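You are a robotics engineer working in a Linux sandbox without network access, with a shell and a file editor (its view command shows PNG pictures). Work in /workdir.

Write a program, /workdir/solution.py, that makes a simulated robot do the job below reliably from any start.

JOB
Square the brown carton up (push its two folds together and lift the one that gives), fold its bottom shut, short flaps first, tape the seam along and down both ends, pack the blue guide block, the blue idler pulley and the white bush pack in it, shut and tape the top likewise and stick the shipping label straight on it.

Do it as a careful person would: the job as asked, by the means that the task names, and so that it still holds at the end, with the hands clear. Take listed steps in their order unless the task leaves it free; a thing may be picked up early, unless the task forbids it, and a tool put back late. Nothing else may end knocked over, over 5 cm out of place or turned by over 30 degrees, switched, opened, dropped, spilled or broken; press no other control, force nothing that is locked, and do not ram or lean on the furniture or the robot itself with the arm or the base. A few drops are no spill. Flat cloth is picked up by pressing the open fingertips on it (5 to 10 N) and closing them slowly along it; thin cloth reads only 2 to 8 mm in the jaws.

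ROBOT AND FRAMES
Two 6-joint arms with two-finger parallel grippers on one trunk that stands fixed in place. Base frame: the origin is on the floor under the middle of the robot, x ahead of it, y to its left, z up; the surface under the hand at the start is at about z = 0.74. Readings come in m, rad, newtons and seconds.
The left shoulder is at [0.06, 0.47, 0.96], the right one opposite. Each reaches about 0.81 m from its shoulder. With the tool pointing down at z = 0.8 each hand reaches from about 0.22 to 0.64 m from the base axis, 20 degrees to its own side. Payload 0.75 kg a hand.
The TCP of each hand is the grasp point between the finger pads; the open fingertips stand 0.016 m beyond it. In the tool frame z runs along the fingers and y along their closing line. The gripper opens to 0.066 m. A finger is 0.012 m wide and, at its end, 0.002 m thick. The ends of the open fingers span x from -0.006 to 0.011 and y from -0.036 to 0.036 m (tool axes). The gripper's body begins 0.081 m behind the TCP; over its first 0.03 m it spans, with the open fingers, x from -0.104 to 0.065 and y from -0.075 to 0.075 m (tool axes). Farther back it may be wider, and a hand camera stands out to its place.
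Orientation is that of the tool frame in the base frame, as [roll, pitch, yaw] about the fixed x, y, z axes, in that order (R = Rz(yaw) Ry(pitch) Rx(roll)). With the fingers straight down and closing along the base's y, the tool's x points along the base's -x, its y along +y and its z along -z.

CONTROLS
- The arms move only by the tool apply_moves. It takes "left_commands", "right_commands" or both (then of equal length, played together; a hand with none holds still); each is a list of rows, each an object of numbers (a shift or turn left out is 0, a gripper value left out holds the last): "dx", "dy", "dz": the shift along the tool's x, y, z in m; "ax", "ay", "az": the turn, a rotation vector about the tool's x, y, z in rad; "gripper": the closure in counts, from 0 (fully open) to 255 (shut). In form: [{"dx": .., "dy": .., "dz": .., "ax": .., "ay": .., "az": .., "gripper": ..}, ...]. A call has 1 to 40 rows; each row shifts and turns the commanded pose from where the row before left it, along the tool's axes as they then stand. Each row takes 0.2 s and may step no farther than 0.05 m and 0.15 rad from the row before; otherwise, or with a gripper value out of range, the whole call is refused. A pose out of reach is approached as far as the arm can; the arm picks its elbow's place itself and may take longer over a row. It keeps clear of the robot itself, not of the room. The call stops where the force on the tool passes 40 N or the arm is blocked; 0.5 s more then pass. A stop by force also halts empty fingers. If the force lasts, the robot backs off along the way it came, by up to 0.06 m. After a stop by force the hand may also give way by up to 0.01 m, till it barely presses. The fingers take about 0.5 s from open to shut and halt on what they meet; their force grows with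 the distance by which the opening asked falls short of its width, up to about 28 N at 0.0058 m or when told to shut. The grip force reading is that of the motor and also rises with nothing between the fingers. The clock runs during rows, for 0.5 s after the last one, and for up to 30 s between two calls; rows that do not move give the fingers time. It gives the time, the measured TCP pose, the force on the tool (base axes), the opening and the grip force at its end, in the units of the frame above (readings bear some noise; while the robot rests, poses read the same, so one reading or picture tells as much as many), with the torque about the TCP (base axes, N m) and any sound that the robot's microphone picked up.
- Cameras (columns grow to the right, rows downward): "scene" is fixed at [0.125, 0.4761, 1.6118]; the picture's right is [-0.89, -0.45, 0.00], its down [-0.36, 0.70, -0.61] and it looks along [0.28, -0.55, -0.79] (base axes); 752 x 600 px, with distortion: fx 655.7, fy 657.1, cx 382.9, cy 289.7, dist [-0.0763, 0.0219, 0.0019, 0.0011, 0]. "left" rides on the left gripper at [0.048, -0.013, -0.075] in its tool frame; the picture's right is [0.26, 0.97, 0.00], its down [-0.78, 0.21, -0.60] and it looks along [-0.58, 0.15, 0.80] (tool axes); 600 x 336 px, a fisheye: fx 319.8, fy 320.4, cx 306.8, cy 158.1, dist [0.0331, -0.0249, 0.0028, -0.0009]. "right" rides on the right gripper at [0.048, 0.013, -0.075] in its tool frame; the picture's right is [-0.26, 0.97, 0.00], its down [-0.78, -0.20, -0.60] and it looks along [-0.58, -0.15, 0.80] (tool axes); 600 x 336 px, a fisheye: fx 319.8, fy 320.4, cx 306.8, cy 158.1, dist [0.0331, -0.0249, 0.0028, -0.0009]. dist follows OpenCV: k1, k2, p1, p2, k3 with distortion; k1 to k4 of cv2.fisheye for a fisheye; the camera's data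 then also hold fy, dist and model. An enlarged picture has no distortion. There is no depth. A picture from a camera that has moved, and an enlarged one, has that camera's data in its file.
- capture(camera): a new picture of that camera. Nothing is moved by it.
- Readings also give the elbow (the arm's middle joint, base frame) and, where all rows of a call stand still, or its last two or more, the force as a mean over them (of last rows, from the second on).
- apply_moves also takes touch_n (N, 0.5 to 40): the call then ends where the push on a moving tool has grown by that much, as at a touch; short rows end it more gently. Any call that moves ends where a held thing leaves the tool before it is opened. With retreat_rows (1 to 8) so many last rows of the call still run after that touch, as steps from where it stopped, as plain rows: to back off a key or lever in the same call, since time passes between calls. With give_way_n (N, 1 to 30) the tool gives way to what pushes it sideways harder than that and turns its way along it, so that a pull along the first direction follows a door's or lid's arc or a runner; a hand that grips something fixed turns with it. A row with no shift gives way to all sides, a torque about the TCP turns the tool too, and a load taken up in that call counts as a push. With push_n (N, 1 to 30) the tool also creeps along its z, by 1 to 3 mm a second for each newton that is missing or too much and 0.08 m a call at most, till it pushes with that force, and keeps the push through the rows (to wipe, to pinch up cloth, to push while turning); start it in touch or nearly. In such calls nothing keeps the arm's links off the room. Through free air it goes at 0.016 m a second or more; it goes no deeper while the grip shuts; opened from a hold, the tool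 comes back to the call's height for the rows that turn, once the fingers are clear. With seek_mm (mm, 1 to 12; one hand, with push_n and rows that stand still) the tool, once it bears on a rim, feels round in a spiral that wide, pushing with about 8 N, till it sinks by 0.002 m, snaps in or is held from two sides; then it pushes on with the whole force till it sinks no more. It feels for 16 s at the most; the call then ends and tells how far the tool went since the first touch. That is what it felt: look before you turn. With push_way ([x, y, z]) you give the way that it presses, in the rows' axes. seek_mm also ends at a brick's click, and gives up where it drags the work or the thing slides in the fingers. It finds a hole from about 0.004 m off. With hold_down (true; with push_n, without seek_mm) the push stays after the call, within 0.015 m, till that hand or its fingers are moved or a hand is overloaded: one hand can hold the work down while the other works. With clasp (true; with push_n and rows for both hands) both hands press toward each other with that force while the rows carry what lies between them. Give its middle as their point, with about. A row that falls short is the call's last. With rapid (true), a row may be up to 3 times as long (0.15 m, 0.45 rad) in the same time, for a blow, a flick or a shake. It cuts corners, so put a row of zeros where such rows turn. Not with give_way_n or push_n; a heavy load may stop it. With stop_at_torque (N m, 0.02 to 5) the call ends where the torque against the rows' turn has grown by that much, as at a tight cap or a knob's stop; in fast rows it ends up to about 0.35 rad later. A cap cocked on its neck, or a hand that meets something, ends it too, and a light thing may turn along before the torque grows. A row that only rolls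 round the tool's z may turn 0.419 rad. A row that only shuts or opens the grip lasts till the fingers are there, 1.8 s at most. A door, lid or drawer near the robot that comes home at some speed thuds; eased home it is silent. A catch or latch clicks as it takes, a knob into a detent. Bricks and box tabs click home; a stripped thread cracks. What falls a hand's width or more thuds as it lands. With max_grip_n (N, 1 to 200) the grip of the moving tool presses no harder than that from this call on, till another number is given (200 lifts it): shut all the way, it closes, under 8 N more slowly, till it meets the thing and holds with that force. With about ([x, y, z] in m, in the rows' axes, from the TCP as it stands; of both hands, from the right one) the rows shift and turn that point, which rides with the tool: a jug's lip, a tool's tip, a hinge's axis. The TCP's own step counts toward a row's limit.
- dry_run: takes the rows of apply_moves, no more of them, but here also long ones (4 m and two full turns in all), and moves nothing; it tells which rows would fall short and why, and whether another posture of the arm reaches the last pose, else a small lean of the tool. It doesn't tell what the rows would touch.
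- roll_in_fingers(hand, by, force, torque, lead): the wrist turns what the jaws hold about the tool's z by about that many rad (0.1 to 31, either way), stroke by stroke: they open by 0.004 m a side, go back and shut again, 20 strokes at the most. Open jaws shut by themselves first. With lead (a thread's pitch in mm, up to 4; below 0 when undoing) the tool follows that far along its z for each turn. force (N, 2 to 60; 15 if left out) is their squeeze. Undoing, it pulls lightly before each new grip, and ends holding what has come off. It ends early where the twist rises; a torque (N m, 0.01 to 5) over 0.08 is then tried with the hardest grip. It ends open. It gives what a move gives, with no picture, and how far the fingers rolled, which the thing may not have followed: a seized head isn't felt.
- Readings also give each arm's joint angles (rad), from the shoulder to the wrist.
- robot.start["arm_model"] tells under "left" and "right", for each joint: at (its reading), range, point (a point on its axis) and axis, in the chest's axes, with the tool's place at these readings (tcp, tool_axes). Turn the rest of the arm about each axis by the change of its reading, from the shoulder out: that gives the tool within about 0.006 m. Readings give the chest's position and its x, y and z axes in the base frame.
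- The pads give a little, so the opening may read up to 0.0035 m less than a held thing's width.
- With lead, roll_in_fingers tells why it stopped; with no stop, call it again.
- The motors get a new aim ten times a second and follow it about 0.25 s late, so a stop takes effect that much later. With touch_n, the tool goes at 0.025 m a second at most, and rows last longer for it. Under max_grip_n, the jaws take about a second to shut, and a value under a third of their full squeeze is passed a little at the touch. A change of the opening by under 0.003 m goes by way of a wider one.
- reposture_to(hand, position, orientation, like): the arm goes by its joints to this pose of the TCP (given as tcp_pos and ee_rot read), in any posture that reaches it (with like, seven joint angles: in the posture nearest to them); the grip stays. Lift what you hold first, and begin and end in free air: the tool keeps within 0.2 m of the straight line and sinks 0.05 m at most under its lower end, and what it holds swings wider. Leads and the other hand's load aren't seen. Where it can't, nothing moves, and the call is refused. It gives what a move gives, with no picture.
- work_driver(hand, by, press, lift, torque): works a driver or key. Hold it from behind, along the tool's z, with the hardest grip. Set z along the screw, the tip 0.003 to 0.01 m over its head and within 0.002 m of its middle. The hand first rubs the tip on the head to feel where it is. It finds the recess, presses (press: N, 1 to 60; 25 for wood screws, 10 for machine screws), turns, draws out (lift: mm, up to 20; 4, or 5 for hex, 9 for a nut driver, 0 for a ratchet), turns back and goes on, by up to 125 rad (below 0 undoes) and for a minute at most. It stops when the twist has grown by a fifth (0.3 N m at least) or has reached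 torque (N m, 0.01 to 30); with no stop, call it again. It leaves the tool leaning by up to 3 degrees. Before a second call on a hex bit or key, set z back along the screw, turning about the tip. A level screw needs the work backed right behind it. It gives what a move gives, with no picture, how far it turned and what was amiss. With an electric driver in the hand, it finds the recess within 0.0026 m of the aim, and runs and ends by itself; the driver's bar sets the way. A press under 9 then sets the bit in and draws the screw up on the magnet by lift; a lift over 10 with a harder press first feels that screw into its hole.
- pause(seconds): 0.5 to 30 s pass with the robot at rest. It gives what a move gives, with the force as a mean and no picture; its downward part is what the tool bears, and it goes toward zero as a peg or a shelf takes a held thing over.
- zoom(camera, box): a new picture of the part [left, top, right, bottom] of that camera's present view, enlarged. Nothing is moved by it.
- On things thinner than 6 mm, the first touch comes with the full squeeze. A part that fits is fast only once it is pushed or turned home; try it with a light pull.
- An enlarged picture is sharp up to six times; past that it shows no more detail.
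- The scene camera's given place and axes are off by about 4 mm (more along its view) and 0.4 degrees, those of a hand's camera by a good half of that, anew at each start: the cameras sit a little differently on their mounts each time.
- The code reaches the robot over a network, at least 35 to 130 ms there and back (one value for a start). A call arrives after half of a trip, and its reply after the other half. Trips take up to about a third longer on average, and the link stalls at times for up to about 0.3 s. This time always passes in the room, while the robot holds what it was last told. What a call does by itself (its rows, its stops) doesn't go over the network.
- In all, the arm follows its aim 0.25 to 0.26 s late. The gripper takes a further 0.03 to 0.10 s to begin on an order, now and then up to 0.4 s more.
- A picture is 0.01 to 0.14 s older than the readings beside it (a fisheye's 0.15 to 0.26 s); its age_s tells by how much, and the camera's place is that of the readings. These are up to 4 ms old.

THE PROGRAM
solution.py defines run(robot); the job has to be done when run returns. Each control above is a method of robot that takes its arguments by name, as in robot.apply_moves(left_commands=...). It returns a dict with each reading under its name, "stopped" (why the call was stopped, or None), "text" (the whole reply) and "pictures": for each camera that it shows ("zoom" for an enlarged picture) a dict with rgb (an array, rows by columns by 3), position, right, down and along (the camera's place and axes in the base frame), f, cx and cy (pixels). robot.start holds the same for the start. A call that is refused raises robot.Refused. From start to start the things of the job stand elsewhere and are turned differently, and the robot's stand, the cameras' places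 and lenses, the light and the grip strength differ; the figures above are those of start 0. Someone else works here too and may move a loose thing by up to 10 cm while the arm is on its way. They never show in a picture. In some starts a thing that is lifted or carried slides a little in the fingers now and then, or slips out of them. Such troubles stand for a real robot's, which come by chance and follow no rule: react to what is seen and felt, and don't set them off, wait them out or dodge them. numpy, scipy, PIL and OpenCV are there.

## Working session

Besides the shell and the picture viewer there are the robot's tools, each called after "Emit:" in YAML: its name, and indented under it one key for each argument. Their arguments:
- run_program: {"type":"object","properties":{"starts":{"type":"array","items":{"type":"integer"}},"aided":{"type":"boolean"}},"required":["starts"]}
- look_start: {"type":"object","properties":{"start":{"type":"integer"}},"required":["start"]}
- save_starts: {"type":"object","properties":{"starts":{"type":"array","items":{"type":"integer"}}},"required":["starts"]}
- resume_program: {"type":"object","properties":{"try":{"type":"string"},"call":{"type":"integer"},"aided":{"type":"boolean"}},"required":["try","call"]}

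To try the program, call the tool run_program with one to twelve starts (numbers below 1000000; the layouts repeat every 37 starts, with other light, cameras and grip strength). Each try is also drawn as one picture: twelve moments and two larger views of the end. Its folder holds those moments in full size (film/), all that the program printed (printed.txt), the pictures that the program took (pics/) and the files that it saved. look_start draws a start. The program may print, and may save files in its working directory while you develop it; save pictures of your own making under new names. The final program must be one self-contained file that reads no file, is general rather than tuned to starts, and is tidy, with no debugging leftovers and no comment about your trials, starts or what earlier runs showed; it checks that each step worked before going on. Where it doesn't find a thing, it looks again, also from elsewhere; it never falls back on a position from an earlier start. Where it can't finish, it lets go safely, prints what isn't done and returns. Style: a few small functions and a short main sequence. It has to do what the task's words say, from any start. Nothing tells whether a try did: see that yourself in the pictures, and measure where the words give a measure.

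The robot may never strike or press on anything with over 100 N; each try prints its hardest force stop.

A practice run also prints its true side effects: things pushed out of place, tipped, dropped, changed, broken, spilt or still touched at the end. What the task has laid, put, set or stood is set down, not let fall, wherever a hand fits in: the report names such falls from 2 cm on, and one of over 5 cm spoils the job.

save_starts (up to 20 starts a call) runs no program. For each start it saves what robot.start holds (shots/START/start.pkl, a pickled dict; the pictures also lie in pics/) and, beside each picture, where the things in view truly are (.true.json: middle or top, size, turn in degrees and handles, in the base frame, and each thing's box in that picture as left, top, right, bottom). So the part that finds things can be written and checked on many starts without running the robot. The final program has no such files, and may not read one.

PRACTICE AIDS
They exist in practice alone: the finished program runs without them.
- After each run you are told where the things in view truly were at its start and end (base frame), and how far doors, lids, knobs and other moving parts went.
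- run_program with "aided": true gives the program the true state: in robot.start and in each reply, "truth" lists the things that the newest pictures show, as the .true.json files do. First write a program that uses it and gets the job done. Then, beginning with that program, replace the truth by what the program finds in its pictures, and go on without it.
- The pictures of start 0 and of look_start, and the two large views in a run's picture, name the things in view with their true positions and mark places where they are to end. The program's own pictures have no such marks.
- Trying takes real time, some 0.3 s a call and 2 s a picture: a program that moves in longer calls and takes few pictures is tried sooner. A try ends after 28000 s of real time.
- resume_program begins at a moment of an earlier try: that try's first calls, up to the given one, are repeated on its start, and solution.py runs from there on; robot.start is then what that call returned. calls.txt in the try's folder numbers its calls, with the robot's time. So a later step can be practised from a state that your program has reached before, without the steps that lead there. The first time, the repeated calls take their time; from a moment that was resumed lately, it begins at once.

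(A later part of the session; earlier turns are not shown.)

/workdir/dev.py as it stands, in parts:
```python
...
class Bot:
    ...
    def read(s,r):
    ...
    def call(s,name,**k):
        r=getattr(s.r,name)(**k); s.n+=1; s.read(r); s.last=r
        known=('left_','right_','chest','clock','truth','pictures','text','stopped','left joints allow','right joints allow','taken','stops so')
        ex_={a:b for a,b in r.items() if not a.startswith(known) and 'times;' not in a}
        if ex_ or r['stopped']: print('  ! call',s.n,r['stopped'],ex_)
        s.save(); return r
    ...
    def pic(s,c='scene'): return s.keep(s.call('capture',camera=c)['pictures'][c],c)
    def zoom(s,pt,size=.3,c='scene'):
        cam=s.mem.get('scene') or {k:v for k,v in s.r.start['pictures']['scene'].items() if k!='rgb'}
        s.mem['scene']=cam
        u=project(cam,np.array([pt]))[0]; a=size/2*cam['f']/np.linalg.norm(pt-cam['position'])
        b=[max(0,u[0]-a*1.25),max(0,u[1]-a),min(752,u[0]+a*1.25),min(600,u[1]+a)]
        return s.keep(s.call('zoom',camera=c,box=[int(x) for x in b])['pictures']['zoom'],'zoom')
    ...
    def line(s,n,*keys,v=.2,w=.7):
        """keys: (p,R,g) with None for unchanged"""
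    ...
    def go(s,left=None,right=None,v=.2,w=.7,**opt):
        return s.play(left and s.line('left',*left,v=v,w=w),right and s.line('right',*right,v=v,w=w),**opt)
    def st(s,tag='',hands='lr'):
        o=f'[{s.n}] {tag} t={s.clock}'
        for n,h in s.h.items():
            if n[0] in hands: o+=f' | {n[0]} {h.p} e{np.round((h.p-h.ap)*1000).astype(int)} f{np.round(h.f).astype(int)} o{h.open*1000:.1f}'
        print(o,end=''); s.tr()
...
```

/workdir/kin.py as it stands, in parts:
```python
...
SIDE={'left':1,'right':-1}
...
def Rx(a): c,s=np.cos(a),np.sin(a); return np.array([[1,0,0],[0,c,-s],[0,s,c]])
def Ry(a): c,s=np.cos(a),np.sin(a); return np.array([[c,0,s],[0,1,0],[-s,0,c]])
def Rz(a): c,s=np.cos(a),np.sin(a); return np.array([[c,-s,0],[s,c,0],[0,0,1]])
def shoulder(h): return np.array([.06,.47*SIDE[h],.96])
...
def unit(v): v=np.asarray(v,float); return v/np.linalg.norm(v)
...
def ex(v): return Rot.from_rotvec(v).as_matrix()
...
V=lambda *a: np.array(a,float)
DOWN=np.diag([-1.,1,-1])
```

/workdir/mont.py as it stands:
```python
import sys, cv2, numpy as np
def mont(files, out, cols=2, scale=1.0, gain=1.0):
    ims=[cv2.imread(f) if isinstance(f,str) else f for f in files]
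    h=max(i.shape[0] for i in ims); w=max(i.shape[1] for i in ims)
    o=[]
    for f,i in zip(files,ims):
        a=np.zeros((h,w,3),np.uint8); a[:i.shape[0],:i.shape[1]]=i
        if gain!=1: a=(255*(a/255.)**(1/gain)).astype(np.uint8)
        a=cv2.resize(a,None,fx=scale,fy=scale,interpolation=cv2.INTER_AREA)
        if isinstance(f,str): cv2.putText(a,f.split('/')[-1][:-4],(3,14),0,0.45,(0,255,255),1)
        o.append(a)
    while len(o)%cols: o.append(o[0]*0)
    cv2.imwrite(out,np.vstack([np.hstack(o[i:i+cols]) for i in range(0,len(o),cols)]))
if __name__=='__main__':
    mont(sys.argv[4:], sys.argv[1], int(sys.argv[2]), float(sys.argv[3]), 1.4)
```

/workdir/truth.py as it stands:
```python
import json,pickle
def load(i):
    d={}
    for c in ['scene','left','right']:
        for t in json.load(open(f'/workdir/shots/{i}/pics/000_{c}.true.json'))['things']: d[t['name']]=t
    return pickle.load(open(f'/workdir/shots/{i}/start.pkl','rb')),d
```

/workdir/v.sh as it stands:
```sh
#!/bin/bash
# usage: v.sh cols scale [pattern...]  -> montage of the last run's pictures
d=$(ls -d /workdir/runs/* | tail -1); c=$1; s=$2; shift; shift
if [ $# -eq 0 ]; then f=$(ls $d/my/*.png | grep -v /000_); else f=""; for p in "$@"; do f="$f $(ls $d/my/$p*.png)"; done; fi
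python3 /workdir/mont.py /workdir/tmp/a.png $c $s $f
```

Emit:
run_program:
  starts: [14]
  aided: true

```text
start 14: the program ran to its end; ended at 59 s after 26 calls; force stops 0; side effects: none; picture: runs/019_start14/film.png
truly, at the start (base frame, m): brown carton middle [0.42, -0.065, 0.742], turned -90.0 degrees; blue guide block middle [0.345, 0.125, 0.754], turned -87.0 degrees; brown carton inside top [0.375, -0.065, 0.828], turned -90.0 degrees; blue idler pulley middle [0.286, 0.278, 0.753], turned -169.0 degrees; white bush pack middle [0.446, 0.267, 0.755], turned -21.0 degrees; shipping label middle [0.535, 0.17, 0.815], turned -90.0 degrees; brown carton left bottom flap middle [0.33, -0.03, 0.749], turned to 0.0 degrees (shut 90.0, open 0.0); brown carton front bottom flap middle [0.326, -0.065, 0.742], turned to 0.0 degrees (shut 90.0, open 0.0); brown carton left wall middle [0.42, -0.03, 0.749], turned to 2.0 degrees (shut 90.0, open 0.0); brown carton back bottom flap middle [0.326, -0.235, 0.752], turned to 0.0 degrees (shut 90.0, open 0.0); label feeder middle [0.561, 0.17, 0.777], turned -90.0 degrees; brown carton back wall middle [0.42, -0.235, 0.752], turned to 178.0 degrees (shut 90.0, open 0.0); brown carton left top flap middle [0.51, -0.03, 0.749], turned to 0.0 degrees (shut 90.0, open 0.0); brown carton front top flap middle [0.514, -0.065, 0.742], turned to 0.0 degrees (shut 90.0, open 0.0); brown carton back top flap middle [0.514, -0.235, 0.752], turned to 0.0 degrees (shut 90.0, open 0.0)
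truly, at the end (base frame, m): brown carton middle [0.42, -0.065, 0.742], turned -90.0 degrees; blue guide block middle [0.345, 0.125, 0.754], turned -87.0 degrees; brown carton inside top [0.375, -0.065, 0.828], turned -90.0 degrees; blue idler pulley middle [0.286, 0.278, 0.753], turned -169.0 degrees; white bush pack middle [0.446, 0.267, 0.755], turned -21.0 degrees; shipping label middle [0.535, 0.17, 0.815], turned -90.0 degrees; red tape gun middle [0.439, -0.468, 0.769], turned 13.0 degrees; brown carton right bottom flap middle [0.33, -0.27, 0.745], turned to -0.0 degrees (shut 90.0, open 0.0); brown carton back bottom flap middle [0.326, -0.235, 0.752], turned to 0.0 degrees (shut 90.0, open 0.0); brown carton back wall middle [0.42, -0.235, 0.752], turned to 178.0 degrees (shut 90.0, open 0.0); brown carton back top flap middle [0.514, -0.235, 0.752], turned to 0.0 degrees (shut 90.0, open 0.0)
truly, parts that move: brown carton left bottom flap turns from 90 (shut) to 0 (open) degrees: 0 at the start, 0 to 0 on the way, 0 at the end; brown carton front bottom flap turns from 90 (shut) to 0 (open) degrees: 0 at the start, 0 to 0 on the way, 0 at the end; brown carton left wall turns from 90 (shut) to 0 (open) degrees: 2 at the start, 2 to 2 on the way, 2 at the end; brown carton back bottom flap turns from 90 (shut) to 0 (open) degrees: 0 at the start, 0 to 0 on the way, 0 at the end; brown carton back wall turns from 90 (shut) to 0 (open) degrees: 178 at the start, 178 to 178 on the way, 178 at the end; brown carton left top flap turns from 90 (shut) to 0 (open) degrees: 0 at the start, 0 to 0 on the way, 0 at the end; brown carton front top flap turns from 90 (shut) to 0 (open) degrees: 0 at the start, 0 to 0 on the way, 0 at the end; brown carton back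 top flap turns from 90 (shut) to 0 (open) degrees: 0 at the start, 0 to 0 on the way, 0 at the end
[3] 0 t=6.6 | r [ 0.394 -0.506  0.756] e[1 4 2] f[0 0 6] o49.9 || C[0.42, -0.065, 0.742] y-90 t0
   gun [0.434, -0.486, 0.769] 10.0 0 [0.74, 0.798] [[0.345, -0.52, 0.769]]
[5]  t=10.4 | r [ 0.385 -0.506  0.842] e[ -7   4 -12] f[ 1  0 -7] o19.4 || C[0.42, -0.065, 0.742] y-90 t0
   gun [0.428, -0.479, 0.837] 11.0 23 [0.748, 0.926] [[0.348, -0.513, 0.874]]
[-0.1  1.1 -5.9] [-0.15  0.2  -0.03]
   gun [0.43, -0.479, 0.839] 11.0 23 [0.749, 0.928] [[0.349, -0.513, 0.876]]
   gun [0.435, -0.482, 0.769] 11.0 0 [0.74, 0.798] [[0.347, -0.516, 0.769]]
  ! ik right [ 0.396 -0.506  0.835] [-0.255  0.059  0.     2.546  1.672  0.252 -2.049] 0.234 0.87
[11] 35 t=24.7 | r [ 0.4   -0.502  0.759] e[4 5 5] f[-6  0 18] o49.9 || C[0.42, -0.065, 0.742] y-90 t0
   gun [0.439, -0.473, 0.769] 15.0 0 [0.74, 0.798] [[0.353, -0.513, 0.769]]
[13]  t=28.5 | r [ 0.39  -0.501  0.842] e[ -7   5 -12] f[ 0  0 -5] o21.7 || C[0.42, -0.065, 0.742] y-90 t0
   gun [0.424, -0.469, 0.847] 13.0 4 [0.808, 0.886] [[0.337, -0.508, 0.852]]
[ 1.6  0.3 -5.2] [-0.18  0.23 -0.07]
   gun [0.425, -0.469, 0.849] 13.0 3 [0.811, 0.887] [[0.338, -0.508, 0.853]]
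   gun [0.435, -0.471, 0.769] 13.0 0 [0.74, 0.798] [[0.347, -0.509, 0.769]]
  ! ik right [ 0.393 -0.506  0.852] [-0.22  -0.011  0.     2.464  0.675  0.303 -1.026] 0.257 0.76
[19] -30 t=43.7 | r [ 0.367 -0.499  0.762] e[0 6 7] f[-7  0 14] o49.9 || C[0.42, -0.065, 0.742] y-90 t0
   gun [0.439, -0.469, 0.769] 11.0 0 [0.74, 0.798] [[0.351, -0.504, 0.769]]
[21]  t=47.5 | r [ 0.359 -0.501  0.844] e[ -7   4 -11] f[ 1  0 -6] o21.7 || C[0.42, -0.065, 0.742] y-90 t0
   gun [0.428, -0.467, 0.82] 14.0 21 [0.737, 0.903] [[0.348, -0.505, 0.853]]
[ 0.1  0.8 -5.4] [-0.21  0.11  0.07]
   gun [0.429, -0.467, 0.821] 14.0 21 [0.737, 0.904] [[0.349, -0.505, 0.855]]
   gun [0.439, -0.468, 0.769] 13.0 0 [0.74, 0.798] [[0.352, -0.506, 0.769]]
```

```bash
cd /workdir; ./v.sh 3 .7 '*zoom'
```

```text
(no output)
```

View /workdir/tmp/a.png

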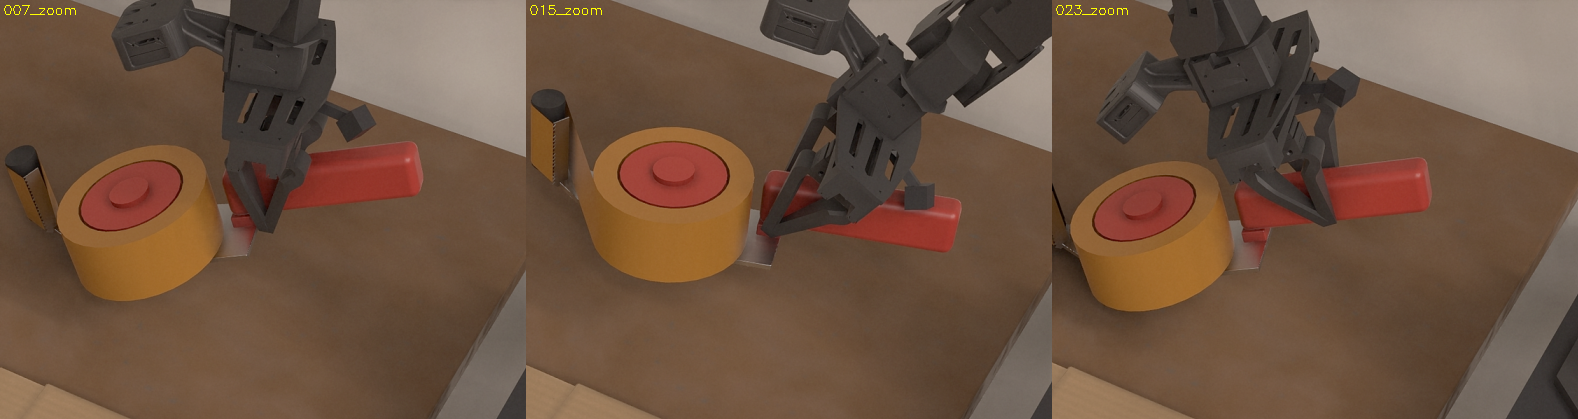

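```bash
cd /workdir; cat >> dev.py <<'E'
X,Y,Z=np.eye(3)
def gunframe(d,a,n=Z):
    u=-(d*np.cos(a*D)+n*np.sin(a*D)); v=n*np.cos(a*D)-d*np.sin(a*D); return np.column_stack([u,v,np.cross(u,v)])
ROLLER=V(.107,-.057,0)
def gunpose(b,roller,d,a):
    G=gunframe(d,a); tp,tR=b.mem['grip']; return (roller+G@(tp-ROLLER),G@tR)
def gun(b):
    g=b.T['red tape gun']; print('   gun',*[v for k,v in g.items() if k in ('centre','yaw','tilt')],'in tool',*[np.round(1000*b.Rr.R.T@(V(*x)-b.Rr.p)) for x in (g['centre'],g['handles'][0])])
def takegun(b,tilt=35,du=.045):
    G=b.T['red tape gun']; Zr=Rz(G['yaw']*D); R=Zr@Ry(-tilt*D)@DOWN
    p=V(*G['handles'][0])+Zr@V(du,-.004,0); p[2]=.756
    b.go(right=[(p+(0,0,.08),R,.05),(p,None,None,.06)]); b.st('at gun','r')
    b.mem['grip']=(V(-.124+du,-.027,-.011),Ry(-tilt*D)@DOWN)
    b.go(right=[(None,None,0),(None,),(p+(0,0,.15),None,None,.08)]); gun(b)
E
cat > solution.py <<'E'
import sys; sys.path.insert(0,'/workdir')
from dev import *
def run(robot):
    b=Bot(robot)
    b.go(left=[((.3,.55,1.0),DOWN)],right=[((.25,-.6,1.0),DOWN)]); b.pic()
    takegun(b)
    d=-X
    P=lambda x,z,a: gunpose(b,V(x,-.25,z),d,a)
    b.go(right=[(b.Rr.ap+(0,0,.1),),P(.52,.85,60)],w=.5); b.st('','r'); gun(b)
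    b.zoom(V(.48,-.25,.92),.3); b.zoom(V(.52,-.25,.85),.12); b.pic('right')
    RL=Rx(-25*D)@DOWN
    b.go(left=[((.32,.0,.82),RL,0),((.32,0,.745),None,None,.05)]); b.st()
    for z in (.79,.775,.765,.755): b.go(right=[P(.52,z,60)],v=.04); b.st(z,'r'); gun(b)
    b.zoom(V(.52,-.25,.77),.15)
    for x in (.49,.46,.42,.38): b.go(right=[P(x,.76,60)],v=.04); b.st(x,'r'); gun(b)
    b.zoom(V(.45,-.25,.77),.25)
    b.go(right=[P(.36,.82,60)],v=.04); b.st(x,'r'); gun(b)
    b.zoom(V(.45,-.25,.77),.25); print([k for k in b.T])
E
```

```text
(no output)
```

Emit:
run_program:
  starts: [14]
  aided: true

```text
start 14: the program ran to its end; ended at 35 s after 21 calls; force stops 0; side effects: carton left bottom is still touched; tape gun is still touched; picture: runs/020_start14/film.png
truly, at the start (base frame, m): brown carton middle [0.42, -0.065, 0.742], turned -90.0 degrees; blue guide block middle [0.345, 0.125, 0.754], turned -87.0 degrees; brown carton inside top [0.375, -0.065, 0.828], turned -90.0 degrees; blue idler pulley middle [0.286, 0.278, 0.753], turned -169.0 degrees; white bush pack middle [0.446, 0.267, 0.755], turned -21.0 degrees; shipping label middle [0.535, 0.17, 0.815], turned -90.0 degrees; brown carton left bottom flap middle [0.33, -0.03, 0.749], turned to 0.0 degrees (shut 90.0, open 0.0); brown carton front bottom flap middle [0.326, -0.065, 0.742], turned to 0.0 degrees (shut 90.0, open 0.0); brown carton left wall middle [0.42, -0.03, 0.749], turned to 2.0 degrees (shut 90.0, open 0.0); brown carton back bottom flap middle [0.326, -0.235, 0.752], turned to 0.0 degrees (shut 90.0, open 0.0); label feeder middle [0.561, 0.17, 0.777], turned -90.0 degrees; brown carton back wall middle [0.42, -0.235, 0.752], turned to 178.0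 degrees (shut 90.0, open 0.0); brown carton left top flap middle [0.51, -0.03, 0.749], turned to 0.0 degrees (shut 90.0, open 0.0); brown carton front top flap middle [0.514, -0.065, 0.742], turned to 0.0 degrees (shut 90.0, open 0.0); brown carton back top flap middle [0.514, -0.235, 0.752], turned to 0.0 degrees (shut 90.0, open 0.0)
truly, at the end (base frame, m): brown carton middle [0.425, -0.071, 0.742], turned -89.0 degrees; blue guide block middle [0.345, 0.125, 0.754], turned -87.0 degrees; brown carton inside top [0.38, -0.072, 0.828], turned -89.0 degrees; blue idler pulley middle [0.286, 0.278, 0.753], turned -169.0 degrees; white bush pack middle [0.446, 0.267, 0.755], turned -21.0 degrees; shipping label middle [0.535, 0.17, 0.815], turned -90.0 degrees; brown carton left bottom flap middle [0.335, -0.037, 0.748], turned to 0.4 degrees (shut 90.0, open 0.0); brown carton front bottom flap middle [0.331, -0.072, 0.742], turned to -0.0 degrees (shut 90.0, open 0.0); red tape gun middle [0.326, -0.243, 0.954], turned 4.0 degrees; brown carton left wall middle [0.425, -0.036, 0.749], turned to 2.0 degrees (shut 90.0, open 0.0); brown carton left top flap middle [0.515, -0.035, 0.749], turned to 0.0 degrees (shut 90.0, open 0.0); brown carton front top flap middle [0.519, -0.07, 0.742], turned to 0.0 degrees (shut 90.0, open 0.0); brown carton back bottom flap middle [0.333, -0.242, 0.752], turned to 0.0 degrees (shut 90.0, open 0.0); brown carton back wall middle [0.427, -0.241, 0.752], turned to 178.0 degrees (shut 90.0, open 0.0); label feeder middle [0.561, 0.17, 0.777], turned -90.0 degrees; brown carton back top flap middle [0.521, -0.24, 0.751], turned to 0.4 degrees (shut 90.0, open 0.0)
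truly, parts that move: brown carton left bottom flap turns from 90 (shut) to 0 (open) degrees: 0 at the start, 0 to 0.4 on the way, 0.4 at the end; brown carton front bottom flap turns from 90 (shut) to 0 (open) degrees: 0 at the start, 0 to 0 on the way, -0 at the end; brown carton left wall turns from 90 (shut) to 0 (open) degrees: 2 at the start, 2 to 2 on the way, 2 at the end; brown carton back bottom flap turns from 90 (shut) to 0 (open) degrees: 0 at the start, 0 to 0 on the way, 0 at the end; brown carton back wall turns from 90 (shut) to 0 (open) degrees: 178 at the start, 178 to 178 on the way, 178 at the end; brown carton left top flap turns from 90 (shut) to 0 (open) degrees: 0 at the start, 0 to 0 on the way, 0 at the end; brown carton front top flap turns from 90 (shut) to 0 (open) degrees: 0 at the start, 0 to 0 on the way, 0 at the end; brown carton back top flap turns from 90 (shut) to 0 (open) degrees: 0 at the start, 0 to 0.5 on the way, 0.4 at the end
gun [0.427, -0.476, 0.898] 16.0 6 in tool [-41.  26.  24.] [ 29.   1. -34.]
[5]  t=15.2 | r [ 0.451 -0.24   1.025] e[-2 -1 -1] f[ 0  0 -3] o22.0 || C[0.42, -0.065, 0.742] y-90 t0 lw=2
   gun [0.488, -0.242, 0.992] 9.0 93 in tool [-40.  16.  26.] [ 31.  -4. -33.]
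[9]  t=20.8 | l [ 0.326 -0.003  0.759] e[ 6 -3 14] f[-5  9 18] o0.0 | r [ 0.451 -0.24   1.024] e[-2 -1 -2] f[-1  0 -3] o22.0 || C[0.424, -0.07, 0.742] y-89 t0 lb=0 lw=2
[10] 0.79 t=23.0 | r [ 0.453 -0.24   0.967] e[ 0 -1  1] f[ 1 -1 -2] o22.0 || C[0.425, -0.071, 0.742] y-89 t0 lb=0 lw=2
   gun [0.49, -0.241, 0.935] 10.0 94 in tool [-39.  17.  25.] [ 33.  -4. -35.]
[11] 0.775 t=24.0 | r [ 0.453 -0.239  0.952] e[0 0 1] f[ 0  0 -3] o22.0 || C[0.425, -0.071, 0.742] y-89 t0 lb=0 lw=2
   gun [0.49, -0.239, 0.92] 10.0 94 in tool [-38.  17.  26.] [ 33.  -4. -35.]
[12] 0.765 t=25.1 | r [ 0.453 -0.239  0.943] e[0 0 2] f[ 0  0 -1] o22.0 || C[0.425, -0.071, 0.742] y-89 t0 bt=0 lb=0 lw=2
   gun [0.49, -0.239, 0.912] 10.0 94 in tool [-37.  17.  26.] [ 33.  -4. -35.]
[13] 0.755 t=26.1 | r [ 0.454 -0.238  0.939] e[1 1 8] f[ 0 -1  4] o22.0 || C[0.425, -0.071, 0.742] y-89 t0 bt=0 lb=0 lw=2
   gun [0.493, -0.238, 0.91] 10.0 94 in tool [-37.  18.  26.] [ 34.  -4. -35.]
[15] 0.49 t=27.7 | r [ 0.425 -0.239  0.937] e[2 0 1] f[4 1 0] o22.0 || C[0.425, -0.071, 0.742] y-89 t0 bt=0 lb=0 lw=2
   gun [0.464, -0.24, 0.91] 6.0 91 in tool [-36.  19.  24.] [ 35.  -5. -34.]
[16] 0.46 t=29.1 | r [ 0.395 -0.239  0.937] e[2 0 1] f[3 1 1] o22.0 || C[0.425, -0.071, 0.742] y-89 t0 bt=0 lb=0 lw=2
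   gun [0.433, -0.24, 0.91] 5.0 90 in tool [-36.  19.  23.] [ 36.  -4. -34.]
[17] 0.42 t=30.7 | r [ 0.355 -0.238  0.937] e[2 1 1] f[3 0 0] o22.0 || C[0.425, -0.071, 0.742] y-89 t0 bt=0 lb=0 lw=2
   gun [0.394, -0.24, 0.91] 5.0 90 in tool [-37.  19.  23.] [ 36.  -4. -33.]
[18] 0.38 t=32.3 | r [ 0.315 -0.238  0.938] e[2 1 1] f[ 3  1 -2] o22.0 || C[0.425, -0.071, 0.742] y-89 t0 bt=0 lb=0 lw=2
   gun [0.354, -0.24, 0.91] 5.0 90 in tool [-37.  20.  23.] [ 36.  -3. -34.]
[20] 0.38 t=34.6 | r [ 0.29  -0.239  0.987] e[-3  0 -9] f[ 0  0 -7] o22.0 || C[0.425, -0.071, 0.742] y-89 t0 bt=0 lb=0 lw=2
   gun [0.326, -0.243, 0.954] 4.0 90 in tool [-40.  17.  24.] [ 34.  -3. -34.]
['brown carton', 'blue guide block', 'inside', 'blue idler pulley', 'white bush pack', 'shipping label', 'left bottom flap', 'front bottom flap', 'left wall', 'back bottom flap', 'label feeder', 'back wall', 'left top flap', 'front top flap', 'back top flap', 'red tape gun', 'leaflet']
```

```bash
cd /workdir; ./v.sh 3 .8 '*zoom' '*right'
```

```text
(no output)
```

View /workdir/tmp/a.png

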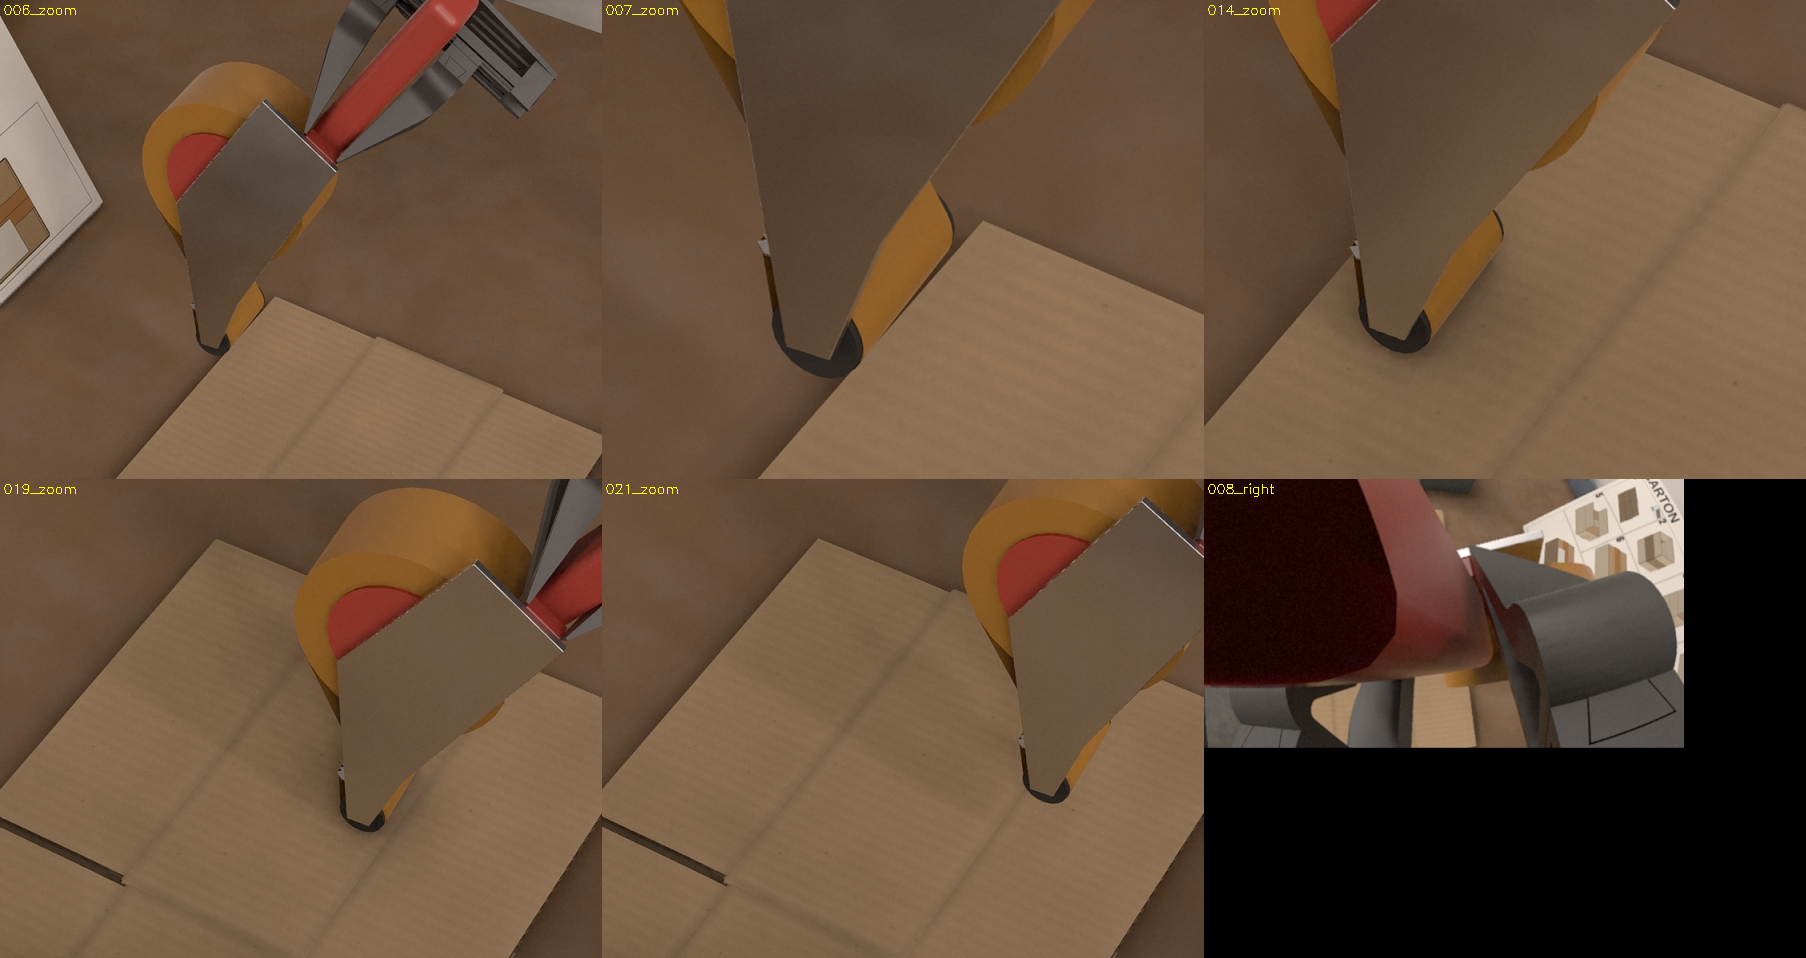

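```bash
cd /workdir; cat > tmp/g2.py <<'E'
import sys; sys.path.insert(0,'/workdir')
from dev import *
d=pickle.load(open('runs/020_start14/my/021_zoom.pkl','rb')); cam=d['cam']; g=d['T']['red tape gun']; print(g)
c=V(*g['centre']); h=V(*g['handles'][0]); w=Rz(4*D)@V(0,-1,0)
e=unit(h-c); e=unit(e-w*(e@w)); print(np.linalg.norm(h-c))
a=np.arctan2(-.017,-.093)
u=ex(-w*a)@e; v=np.cross(w,u)
def un(px,off=-.029):
    x=(px[0]-602)/.8; y=(px[1]-479)/.8
    r=cam['along']+cam['right']*(x-cam['cx'])/cam['f']+cam['down']*(y-cam['cy'])/cam['f']
    t=((c+w*off-cam['position'])@w)/(r@w); P=cam['position']+t*r-c; return np.round(1000*V(P@u,P@v))
for n,p in dict(top=(1141,501),left=(1009,619),tipl=(1032,782),tipr=(1053,791),kink=(1081,728),blade=(1020,740),rollerbot=(1047,803),rollerl=(1024,785),rollerr=(1070,783),hub=(1053,585),rolltop=(1040,502),rolll=(963,570)).items(): print(n,un(p))
print(u,v)
E
python3 tmp/g2.py
cat > solution.py <<'E'
import sys; sys.path.insert(0,'/workdir')
from dev import *
def run(robot):
    b=Bot(robot,('020_start14',9))
    d=-X
    P=lambda x,z,a: gunpose(b,V(x,-.25,z),d,a)
    for a,x in ((60,.52),(95,.44),(30,.44)):
        b.go(right=[P(x,.80,a)]);
        b.go(right=[P(x,.735,a)],v=.03); b.st(a,'r'); gun(b)
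        b.call('pause',seconds=1)
        b.go(right=[P(x-.05,.745,a)],v=.03); b.st(a,'r'); gun(b)
        b.zoom(V(x-.03,-.25,.78),.15)
        b.go(right=[P(x-.05,.80,a)],v=.04); b.st(a,'r')
        b.zoom(V(x-.03,-.25,.78),.15)
E
```

```text
{'name': 'red tape gun', 'centre': [0.326, -0.243, 0.954], 'size': [0.307, 0.125, 0.058], 'yaw': 4.0, 'tilt': 90, 'foot_top_z': [0.79, 1.119], 'handles': [[0.265, -0.247, 1.027]]}
0.09521554494934109
top [-42.  28.]
left [61. 28.]
tipl [138. -39.]
tipr [133. -49.]
kink [ 86. -32.]
blade [120. -19.]
rollerbot [143. -52.]
rollerl [144. -37.]
rollerr [121. -51.]
hub [27. 26.]
rolltop [-5. 56.]
rolll [56. 59.]
[ 0.492  0.034 -0.87 ] [0.868 0.061 0.494]
```

Emit:
resume_program:
  try: "020_start14"
  call: 9
  aided: true

```text
start 14: the program ran to its end; ended at 53 s after 21 calls; force stops 0; side effects: carton left bottom is still touched; tape gun is still touched; picture: runs/021_start14/film.png
truly, at the start (base frame, m): brown carton middle [0.42, -0.065, 0.742], turned -90.0 degrees; blue guide block middle [0.345, 0.125, 0.754], turned -87.0 degrees; brown carton inside top [0.375, -0.065, 0.828], turned -90.0 degrees; blue idler pulley middle [0.286, 0.278, 0.753], turned -169.0 degrees; white bush pack middle [0.446, 0.267, 0.755], turned -21.0 degrees; shipping label middle [0.535, 0.17, 0.815], turned -90.0 degrees; brown carton left bottom flap middle [0.33, -0.03, 0.749], turned to 0.0 degrees (shut 90.0, open 0.0); brown carton front bottom flap middle [0.326, -0.065, 0.742], turned to 0.0 degrees (shut 90.0, open 0.0); brown carton left wall middle [0.42, -0.03, 0.749], turned to 2.0 degrees (shut 90.0, open 0.0); brown carton back bottom flap middle [0.326, -0.235, 0.752], turned to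 0.0 degrees (shut 90.0, open 0.0); label feeder middle [0.561, 0.17, 0.777], turned -90.0 degrees; brown carton back wall middle [0.42, -0.235, 0.752], turned to 178.0 degrees (shut 90.0, open 0.0); brown carton left top flap middle [0.51, -0.03, 0.749], turned to 0.0 degrees (shut 90.0, open 0.0); brown carton front top flap middle [0.514, -0.065, 0.742], turned to 0.0 degrees (shut 90.0, open 0.0); brown carton back top flap middle [0.514, -0.235, 0.752], turned to 0.0 degrees (shut 90.0, open 0.0)
truly, at the end (base frame, m): brown carton middle [0.426, -0.072, 0.742], turned -90.0 degrees; blue guide block middle [0.345, 0.125, 0.754], turned -87.0 degrees; brown carton inside top [0.381, -0.072, 0.828], turned -90.0 degrees; blue idler pulley middle [0.286, 0.278, 0.753], turned -169.0 degrees; white bush pack middle [0.446, 0.267, 0.755], turned -21.0 degrees; shipping label middle [0.535, 0.17, 0.815], turned -90.0 degrees; brown carton left bottom flap middle [0.335, -0.038, 0.748], turned to 0.4 degrees (shut 90.0, open 0.0); brown carton front bottom flap middle [0.332, -0.073, 0.742], turned to -0.0 degrees (shut 90.0, open 0.0); red tape gun middle [0.321, -0.245, 0.905], turned 0.0 degrees; brown carton left wall middle [0.425, -0.037, 0.749], turned to 2.0 degrees (shut 90.0, open 0.0); brown carton back bottom flap middle [0.333, -0.243, 0.751], turned to 0.4 degrees (shut 90.0, open 0.0); brown carton left top flap middle [0.515, -0.036, 0.749], turned to 0.0 degrees (shut 90.0, open 0.0); brown carton front top flap middle [0.519, -0.071, 0.742], turned to 0.0 degrees (shut 90.0, open 0.0); brown carton back wall middle [0.427, -0.242, 0.752], turned to 178.0 degrees (shut 90.0, open 0.0); label feeder middle [0.561, 0.17, 0.777], turned -90.0 degrees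; brown carton back top flap middle [0.521, -0.241, 0.751], turned to 0.4 degrees (shut 90.0, open 0.0)
truly, parts that move: brown carton left bottom flap turns from 90 (shut) to 0 (open) degrees: 0 at the start, 0 to 0.4 on the way, 0.4 at the end; brown carton front bottom flap turns from 90 (shut) to 0 (open) degrees: 0 at the start, 0 to 0 on the way, -0 at the end; brown carton left wall turns from 90 (shut) to 0 (open) degrees: 2 at the start, 2 to 2 on the way, 2 at the end; brown carton back bottom flap turns from 90 (shut) to 0 (open) degrees: 0 at the start, 0 to 0.4 on the way, 0.4 at the end; brown carton back wall turns from 90 (shut) to 0 (open) degrees: 178 at the start, 178 to 178 on the way, 178 at the end; brown carton left top flap turns from 90 (shut) to 0 (open) degrees: 0 at the start, 0 to 0 on the way, 0 at the end; brown carton front top flap turns from 90 (shut) to 0 (open) degrees: 0 at the start, 0 to 0 on the way, 0 at the end; brown carton back top flap turns from 90 (shut) to 0 (open) degrees: 0 at the start, 0 to 0.6 on the way, 0.4 at the end
[11] 60 t=24.6 | r [ 0.458 -0.235  0.927] e[ 5  4 16] f[-1  0 10] o22.6 || C[0.425, -0.071, 0.742] y-89 t0 bt=0 lb=0 lw=2
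   gun [0.499, -0.236, 0.905] 4.0 89 in tool [-35.  21.  22.] [ 37.  -6. -33.]
[13] 60 t=28.7 | r [ 0.406 -0.237  0.925] e[3 2 4] f[3 0 3] o23.2 || C[0.425, -0.071, 0.742] y-89 t0 bt=0 lb=0 lw=2
   gun [0.448, -0.24, 0.905] -1.0 84 in tool [-34.  25.  20.] [ 40.  -8. -32.]
[15] 60 t=30.8 | r [ 0.399 -0.24   0.962] e[ -4  -1 -14] f[ 0  0 -7] o21.7 || C[0.425, -0.071, 0.742] y-89 t0 bt=0 lb=0 lw=2
[18] 95 t=35.4 | r [ 0.487 -0.235  0.931] e[ 1  4 13] f[ 1  0 10] o22.9 || C[0.425, -0.071, 0.742] y-89 t0 bt=0 lb=0 lw=2
   gun [0.487, -0.252, 0.886] -149.0 78 in tool [-46.   7.  10.] [ 42.   4. -26.]
[20] 95 t=39.4 | r [ 0.435 -0.239  0.926] e[-1  0 -2] f[4 0 2] o23.2 || C[0.425, -0.072, 0.742] y-89 t0 bb=0 bt=0 lb=0 lw=2
   gun [0.435, -0.258, 0.883] -144.0 75 in tool [-46.   7.   9.] [ 43.   6. -24.]
[22] 95 t=41.6 | r [ 0.432 -0.24   0.968] e[ -4  -1 -15] f[ 0  1 -7] o22.0 || C[0.425, -0.072, 0.742] y-89 t0 bb=0 bt=0 lb=0 lw=2
[25] 30 t=47.1 | r [ 0.294 -0.236  0.86 ] e[0 3 6] f[-2 -1  4] o22.3 || C[0.425, -0.072, 0.742] y-89 t0 bb=0 bt=0 lb=0 lw=2
   gun [0.341, -0.244, 0.864] -5.0 87 in tool [-38.  25.  15.] [ 41.  -1. -30.]
  ! call 27 None {'right hand out of reach, approached as far as the arm can': "row 5 (row 5: the arm would meet the robot's body; short by 0.006 m and 0.0 rad)"}
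[27] 30 t=50.3 | r [ 0.277 -0.235  0.86 ] e[33  4 -4] f[ 1  0 -2] o22.3 || C[0.425, -0.072, 0.742] y-90 t0 bb=0 bt=0 lb=0 lw=2
   gun [0.325, -0.245, 0.865] -6.0 86 in tool [-39.  26.  15.] [ 41.  -0. -29.]
[29] 30 t=52.5 | r [ 0.273 -0.239  0.91 ] e[29  0 -9] f[ 2  1 -8] o21.7 || C[0.426, -0.072, 0.742] y-90 t0 bb=0 bt=0 lb=0 lw=2
```

```bash
cd /workdir; ./v.sh 3 .6 '*zoom'
```

```text
(no output)
```

View /workdir/tmp/a.png

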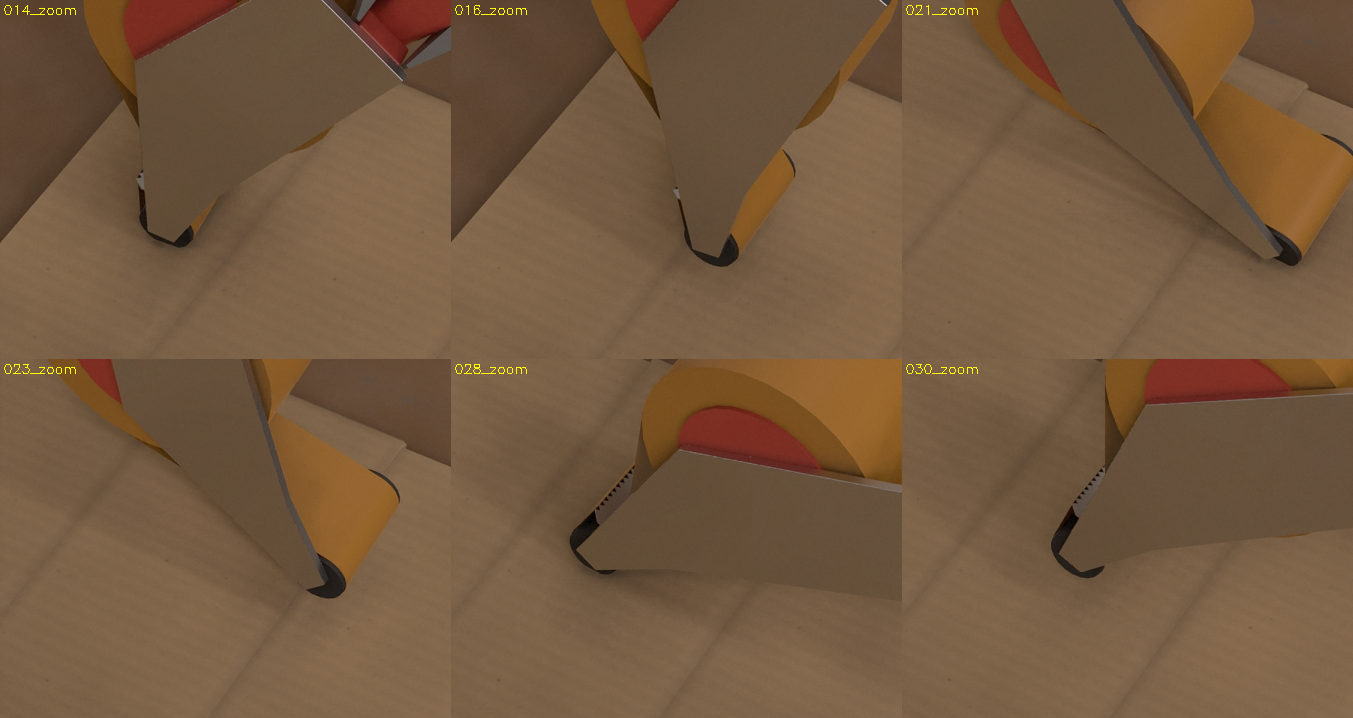

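```bash
cd /workdir
cat > tmp/plan.py <<'E'
import sys; sys.path.insert(0,'/workdir')
from dev import *
from truth import load
from mont import mont
ims=[]
S=250
def px(p): p=np.atleast_2d(p); return np.int32(np.c_[(.5-p[:,1])*S,(.95-p[:,0])*S])
for i in range(37):
    s,T=load(i); im=np.full((int(.92*S),int(1.35*S),3),255,np.uint8)
    def rect(c,sz,yaw,col):
        P=np.array([[1,1,0],[1,-1,0],[-1,-1,0],[-1,1,0]])*V(sz[0],sz[1],0)/2@Rz(yaw*D).T+c; cv2.fillPoly(im,[px(P)],col)
    for x in (.2,.4,.6): cv2.line(im,tuple(px(V(x,.5))[0].tolist()),tuple(px(V(x,-.9))[0].tolist()),(220,220,220))
    for y in (.2,0,-.2,-.4,-.6): cv2.line(im,tuple(px(V(0,y))[0].tolist()),tuple(px(V(1,y))[0].tolist()),(220,220,220) if y else (150,150,150))
    c=T['brown carton']; rect(V(*c['centre'])+Rz(c['yaw']*D)@V(.085,0,0),(.41,.271),c['yaw'],(90,140,190))
    for k,col in (('red tape gun',(0,0,255)),('leaflet',(150,150,150)),('label feeder',(60,60,60)),('shipping label',(0,200,200)),('blue guide block',(255,0,0)),('blue idler pulley',(255,150,0)),('white bush pack',(0,180,0))):
        if k in T: rect(V(*T[k]['centre']),T[k]['size'],T[k]['yaw'],col)
    for h in SIDE: cv2.circle(im,tuple(px(shoulder(h))[0].tolist()),6,(0,0,0),-1)
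    cv2.putText(im,str(i),(3,16),0,.6,(0,0,0)); cv2.rectangle(im,(0,0),(im.shape[1]-1,im.shape[0]-1),(0,0,0)); ims.append(im)
    if i<2: print(T.get('leaflet'))
mont(ims,'tmp/a.png',6)
E
python3 tmp/plan.py
```

```text
None
NoneTraceback (most recent call last):
  File "/workdir/tmp/plan.py", line 14, in <module>
    c=T['brown carton']; rect(V(*c['centre'])+Rz(c['yaw']*D)@V(.085,0,0),(.41,.271),c['yaw'],(90,140,190))
      ~^^^^^^^^^^^^^^^^
KeyError: 'brown carton'
```

View /workdir/tmp/a.png

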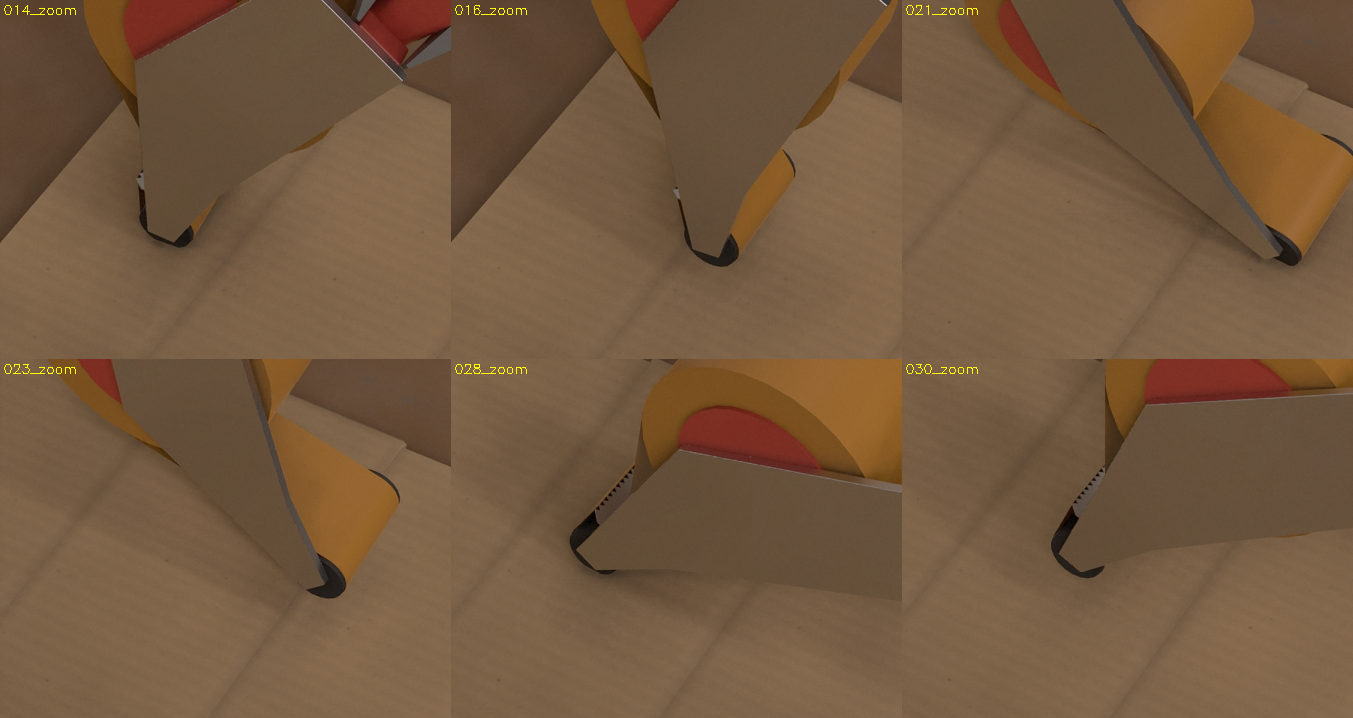

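```bash
cd /workdir; python3 - <<'E'
s=open('tmp/plan.py').read()
s=s.replace("c=T['brown carton']; rect","c=T.get('brown carton') or ({'yaw':T['brown carton inside']['yaw'],'centre':V(*T['brown carton inside']['top'])+Rz(T['brown carton inside']['yaw']*D)@V(0,.045,0)} if 'brown carton inside' in T else None)\n    if c: rect")
open('tmp/plan.py','w').write(s)
E
python3 tmp/plan.py; python3 -c "
import pickle
s=pickle.load(open('runs/020_start14/state.pkl','rb')); print(s[21]['T']['leaflet'])"
```

```text
None
None
{'name': 'leaflet', 'centre': [0.829, -0.17, 0.873], 'size': [0.42, 0.193, 0.265], 'yaw': -90.0, 'tilt': 0, 'foot_top_z': [0.74, 1.005]}
```

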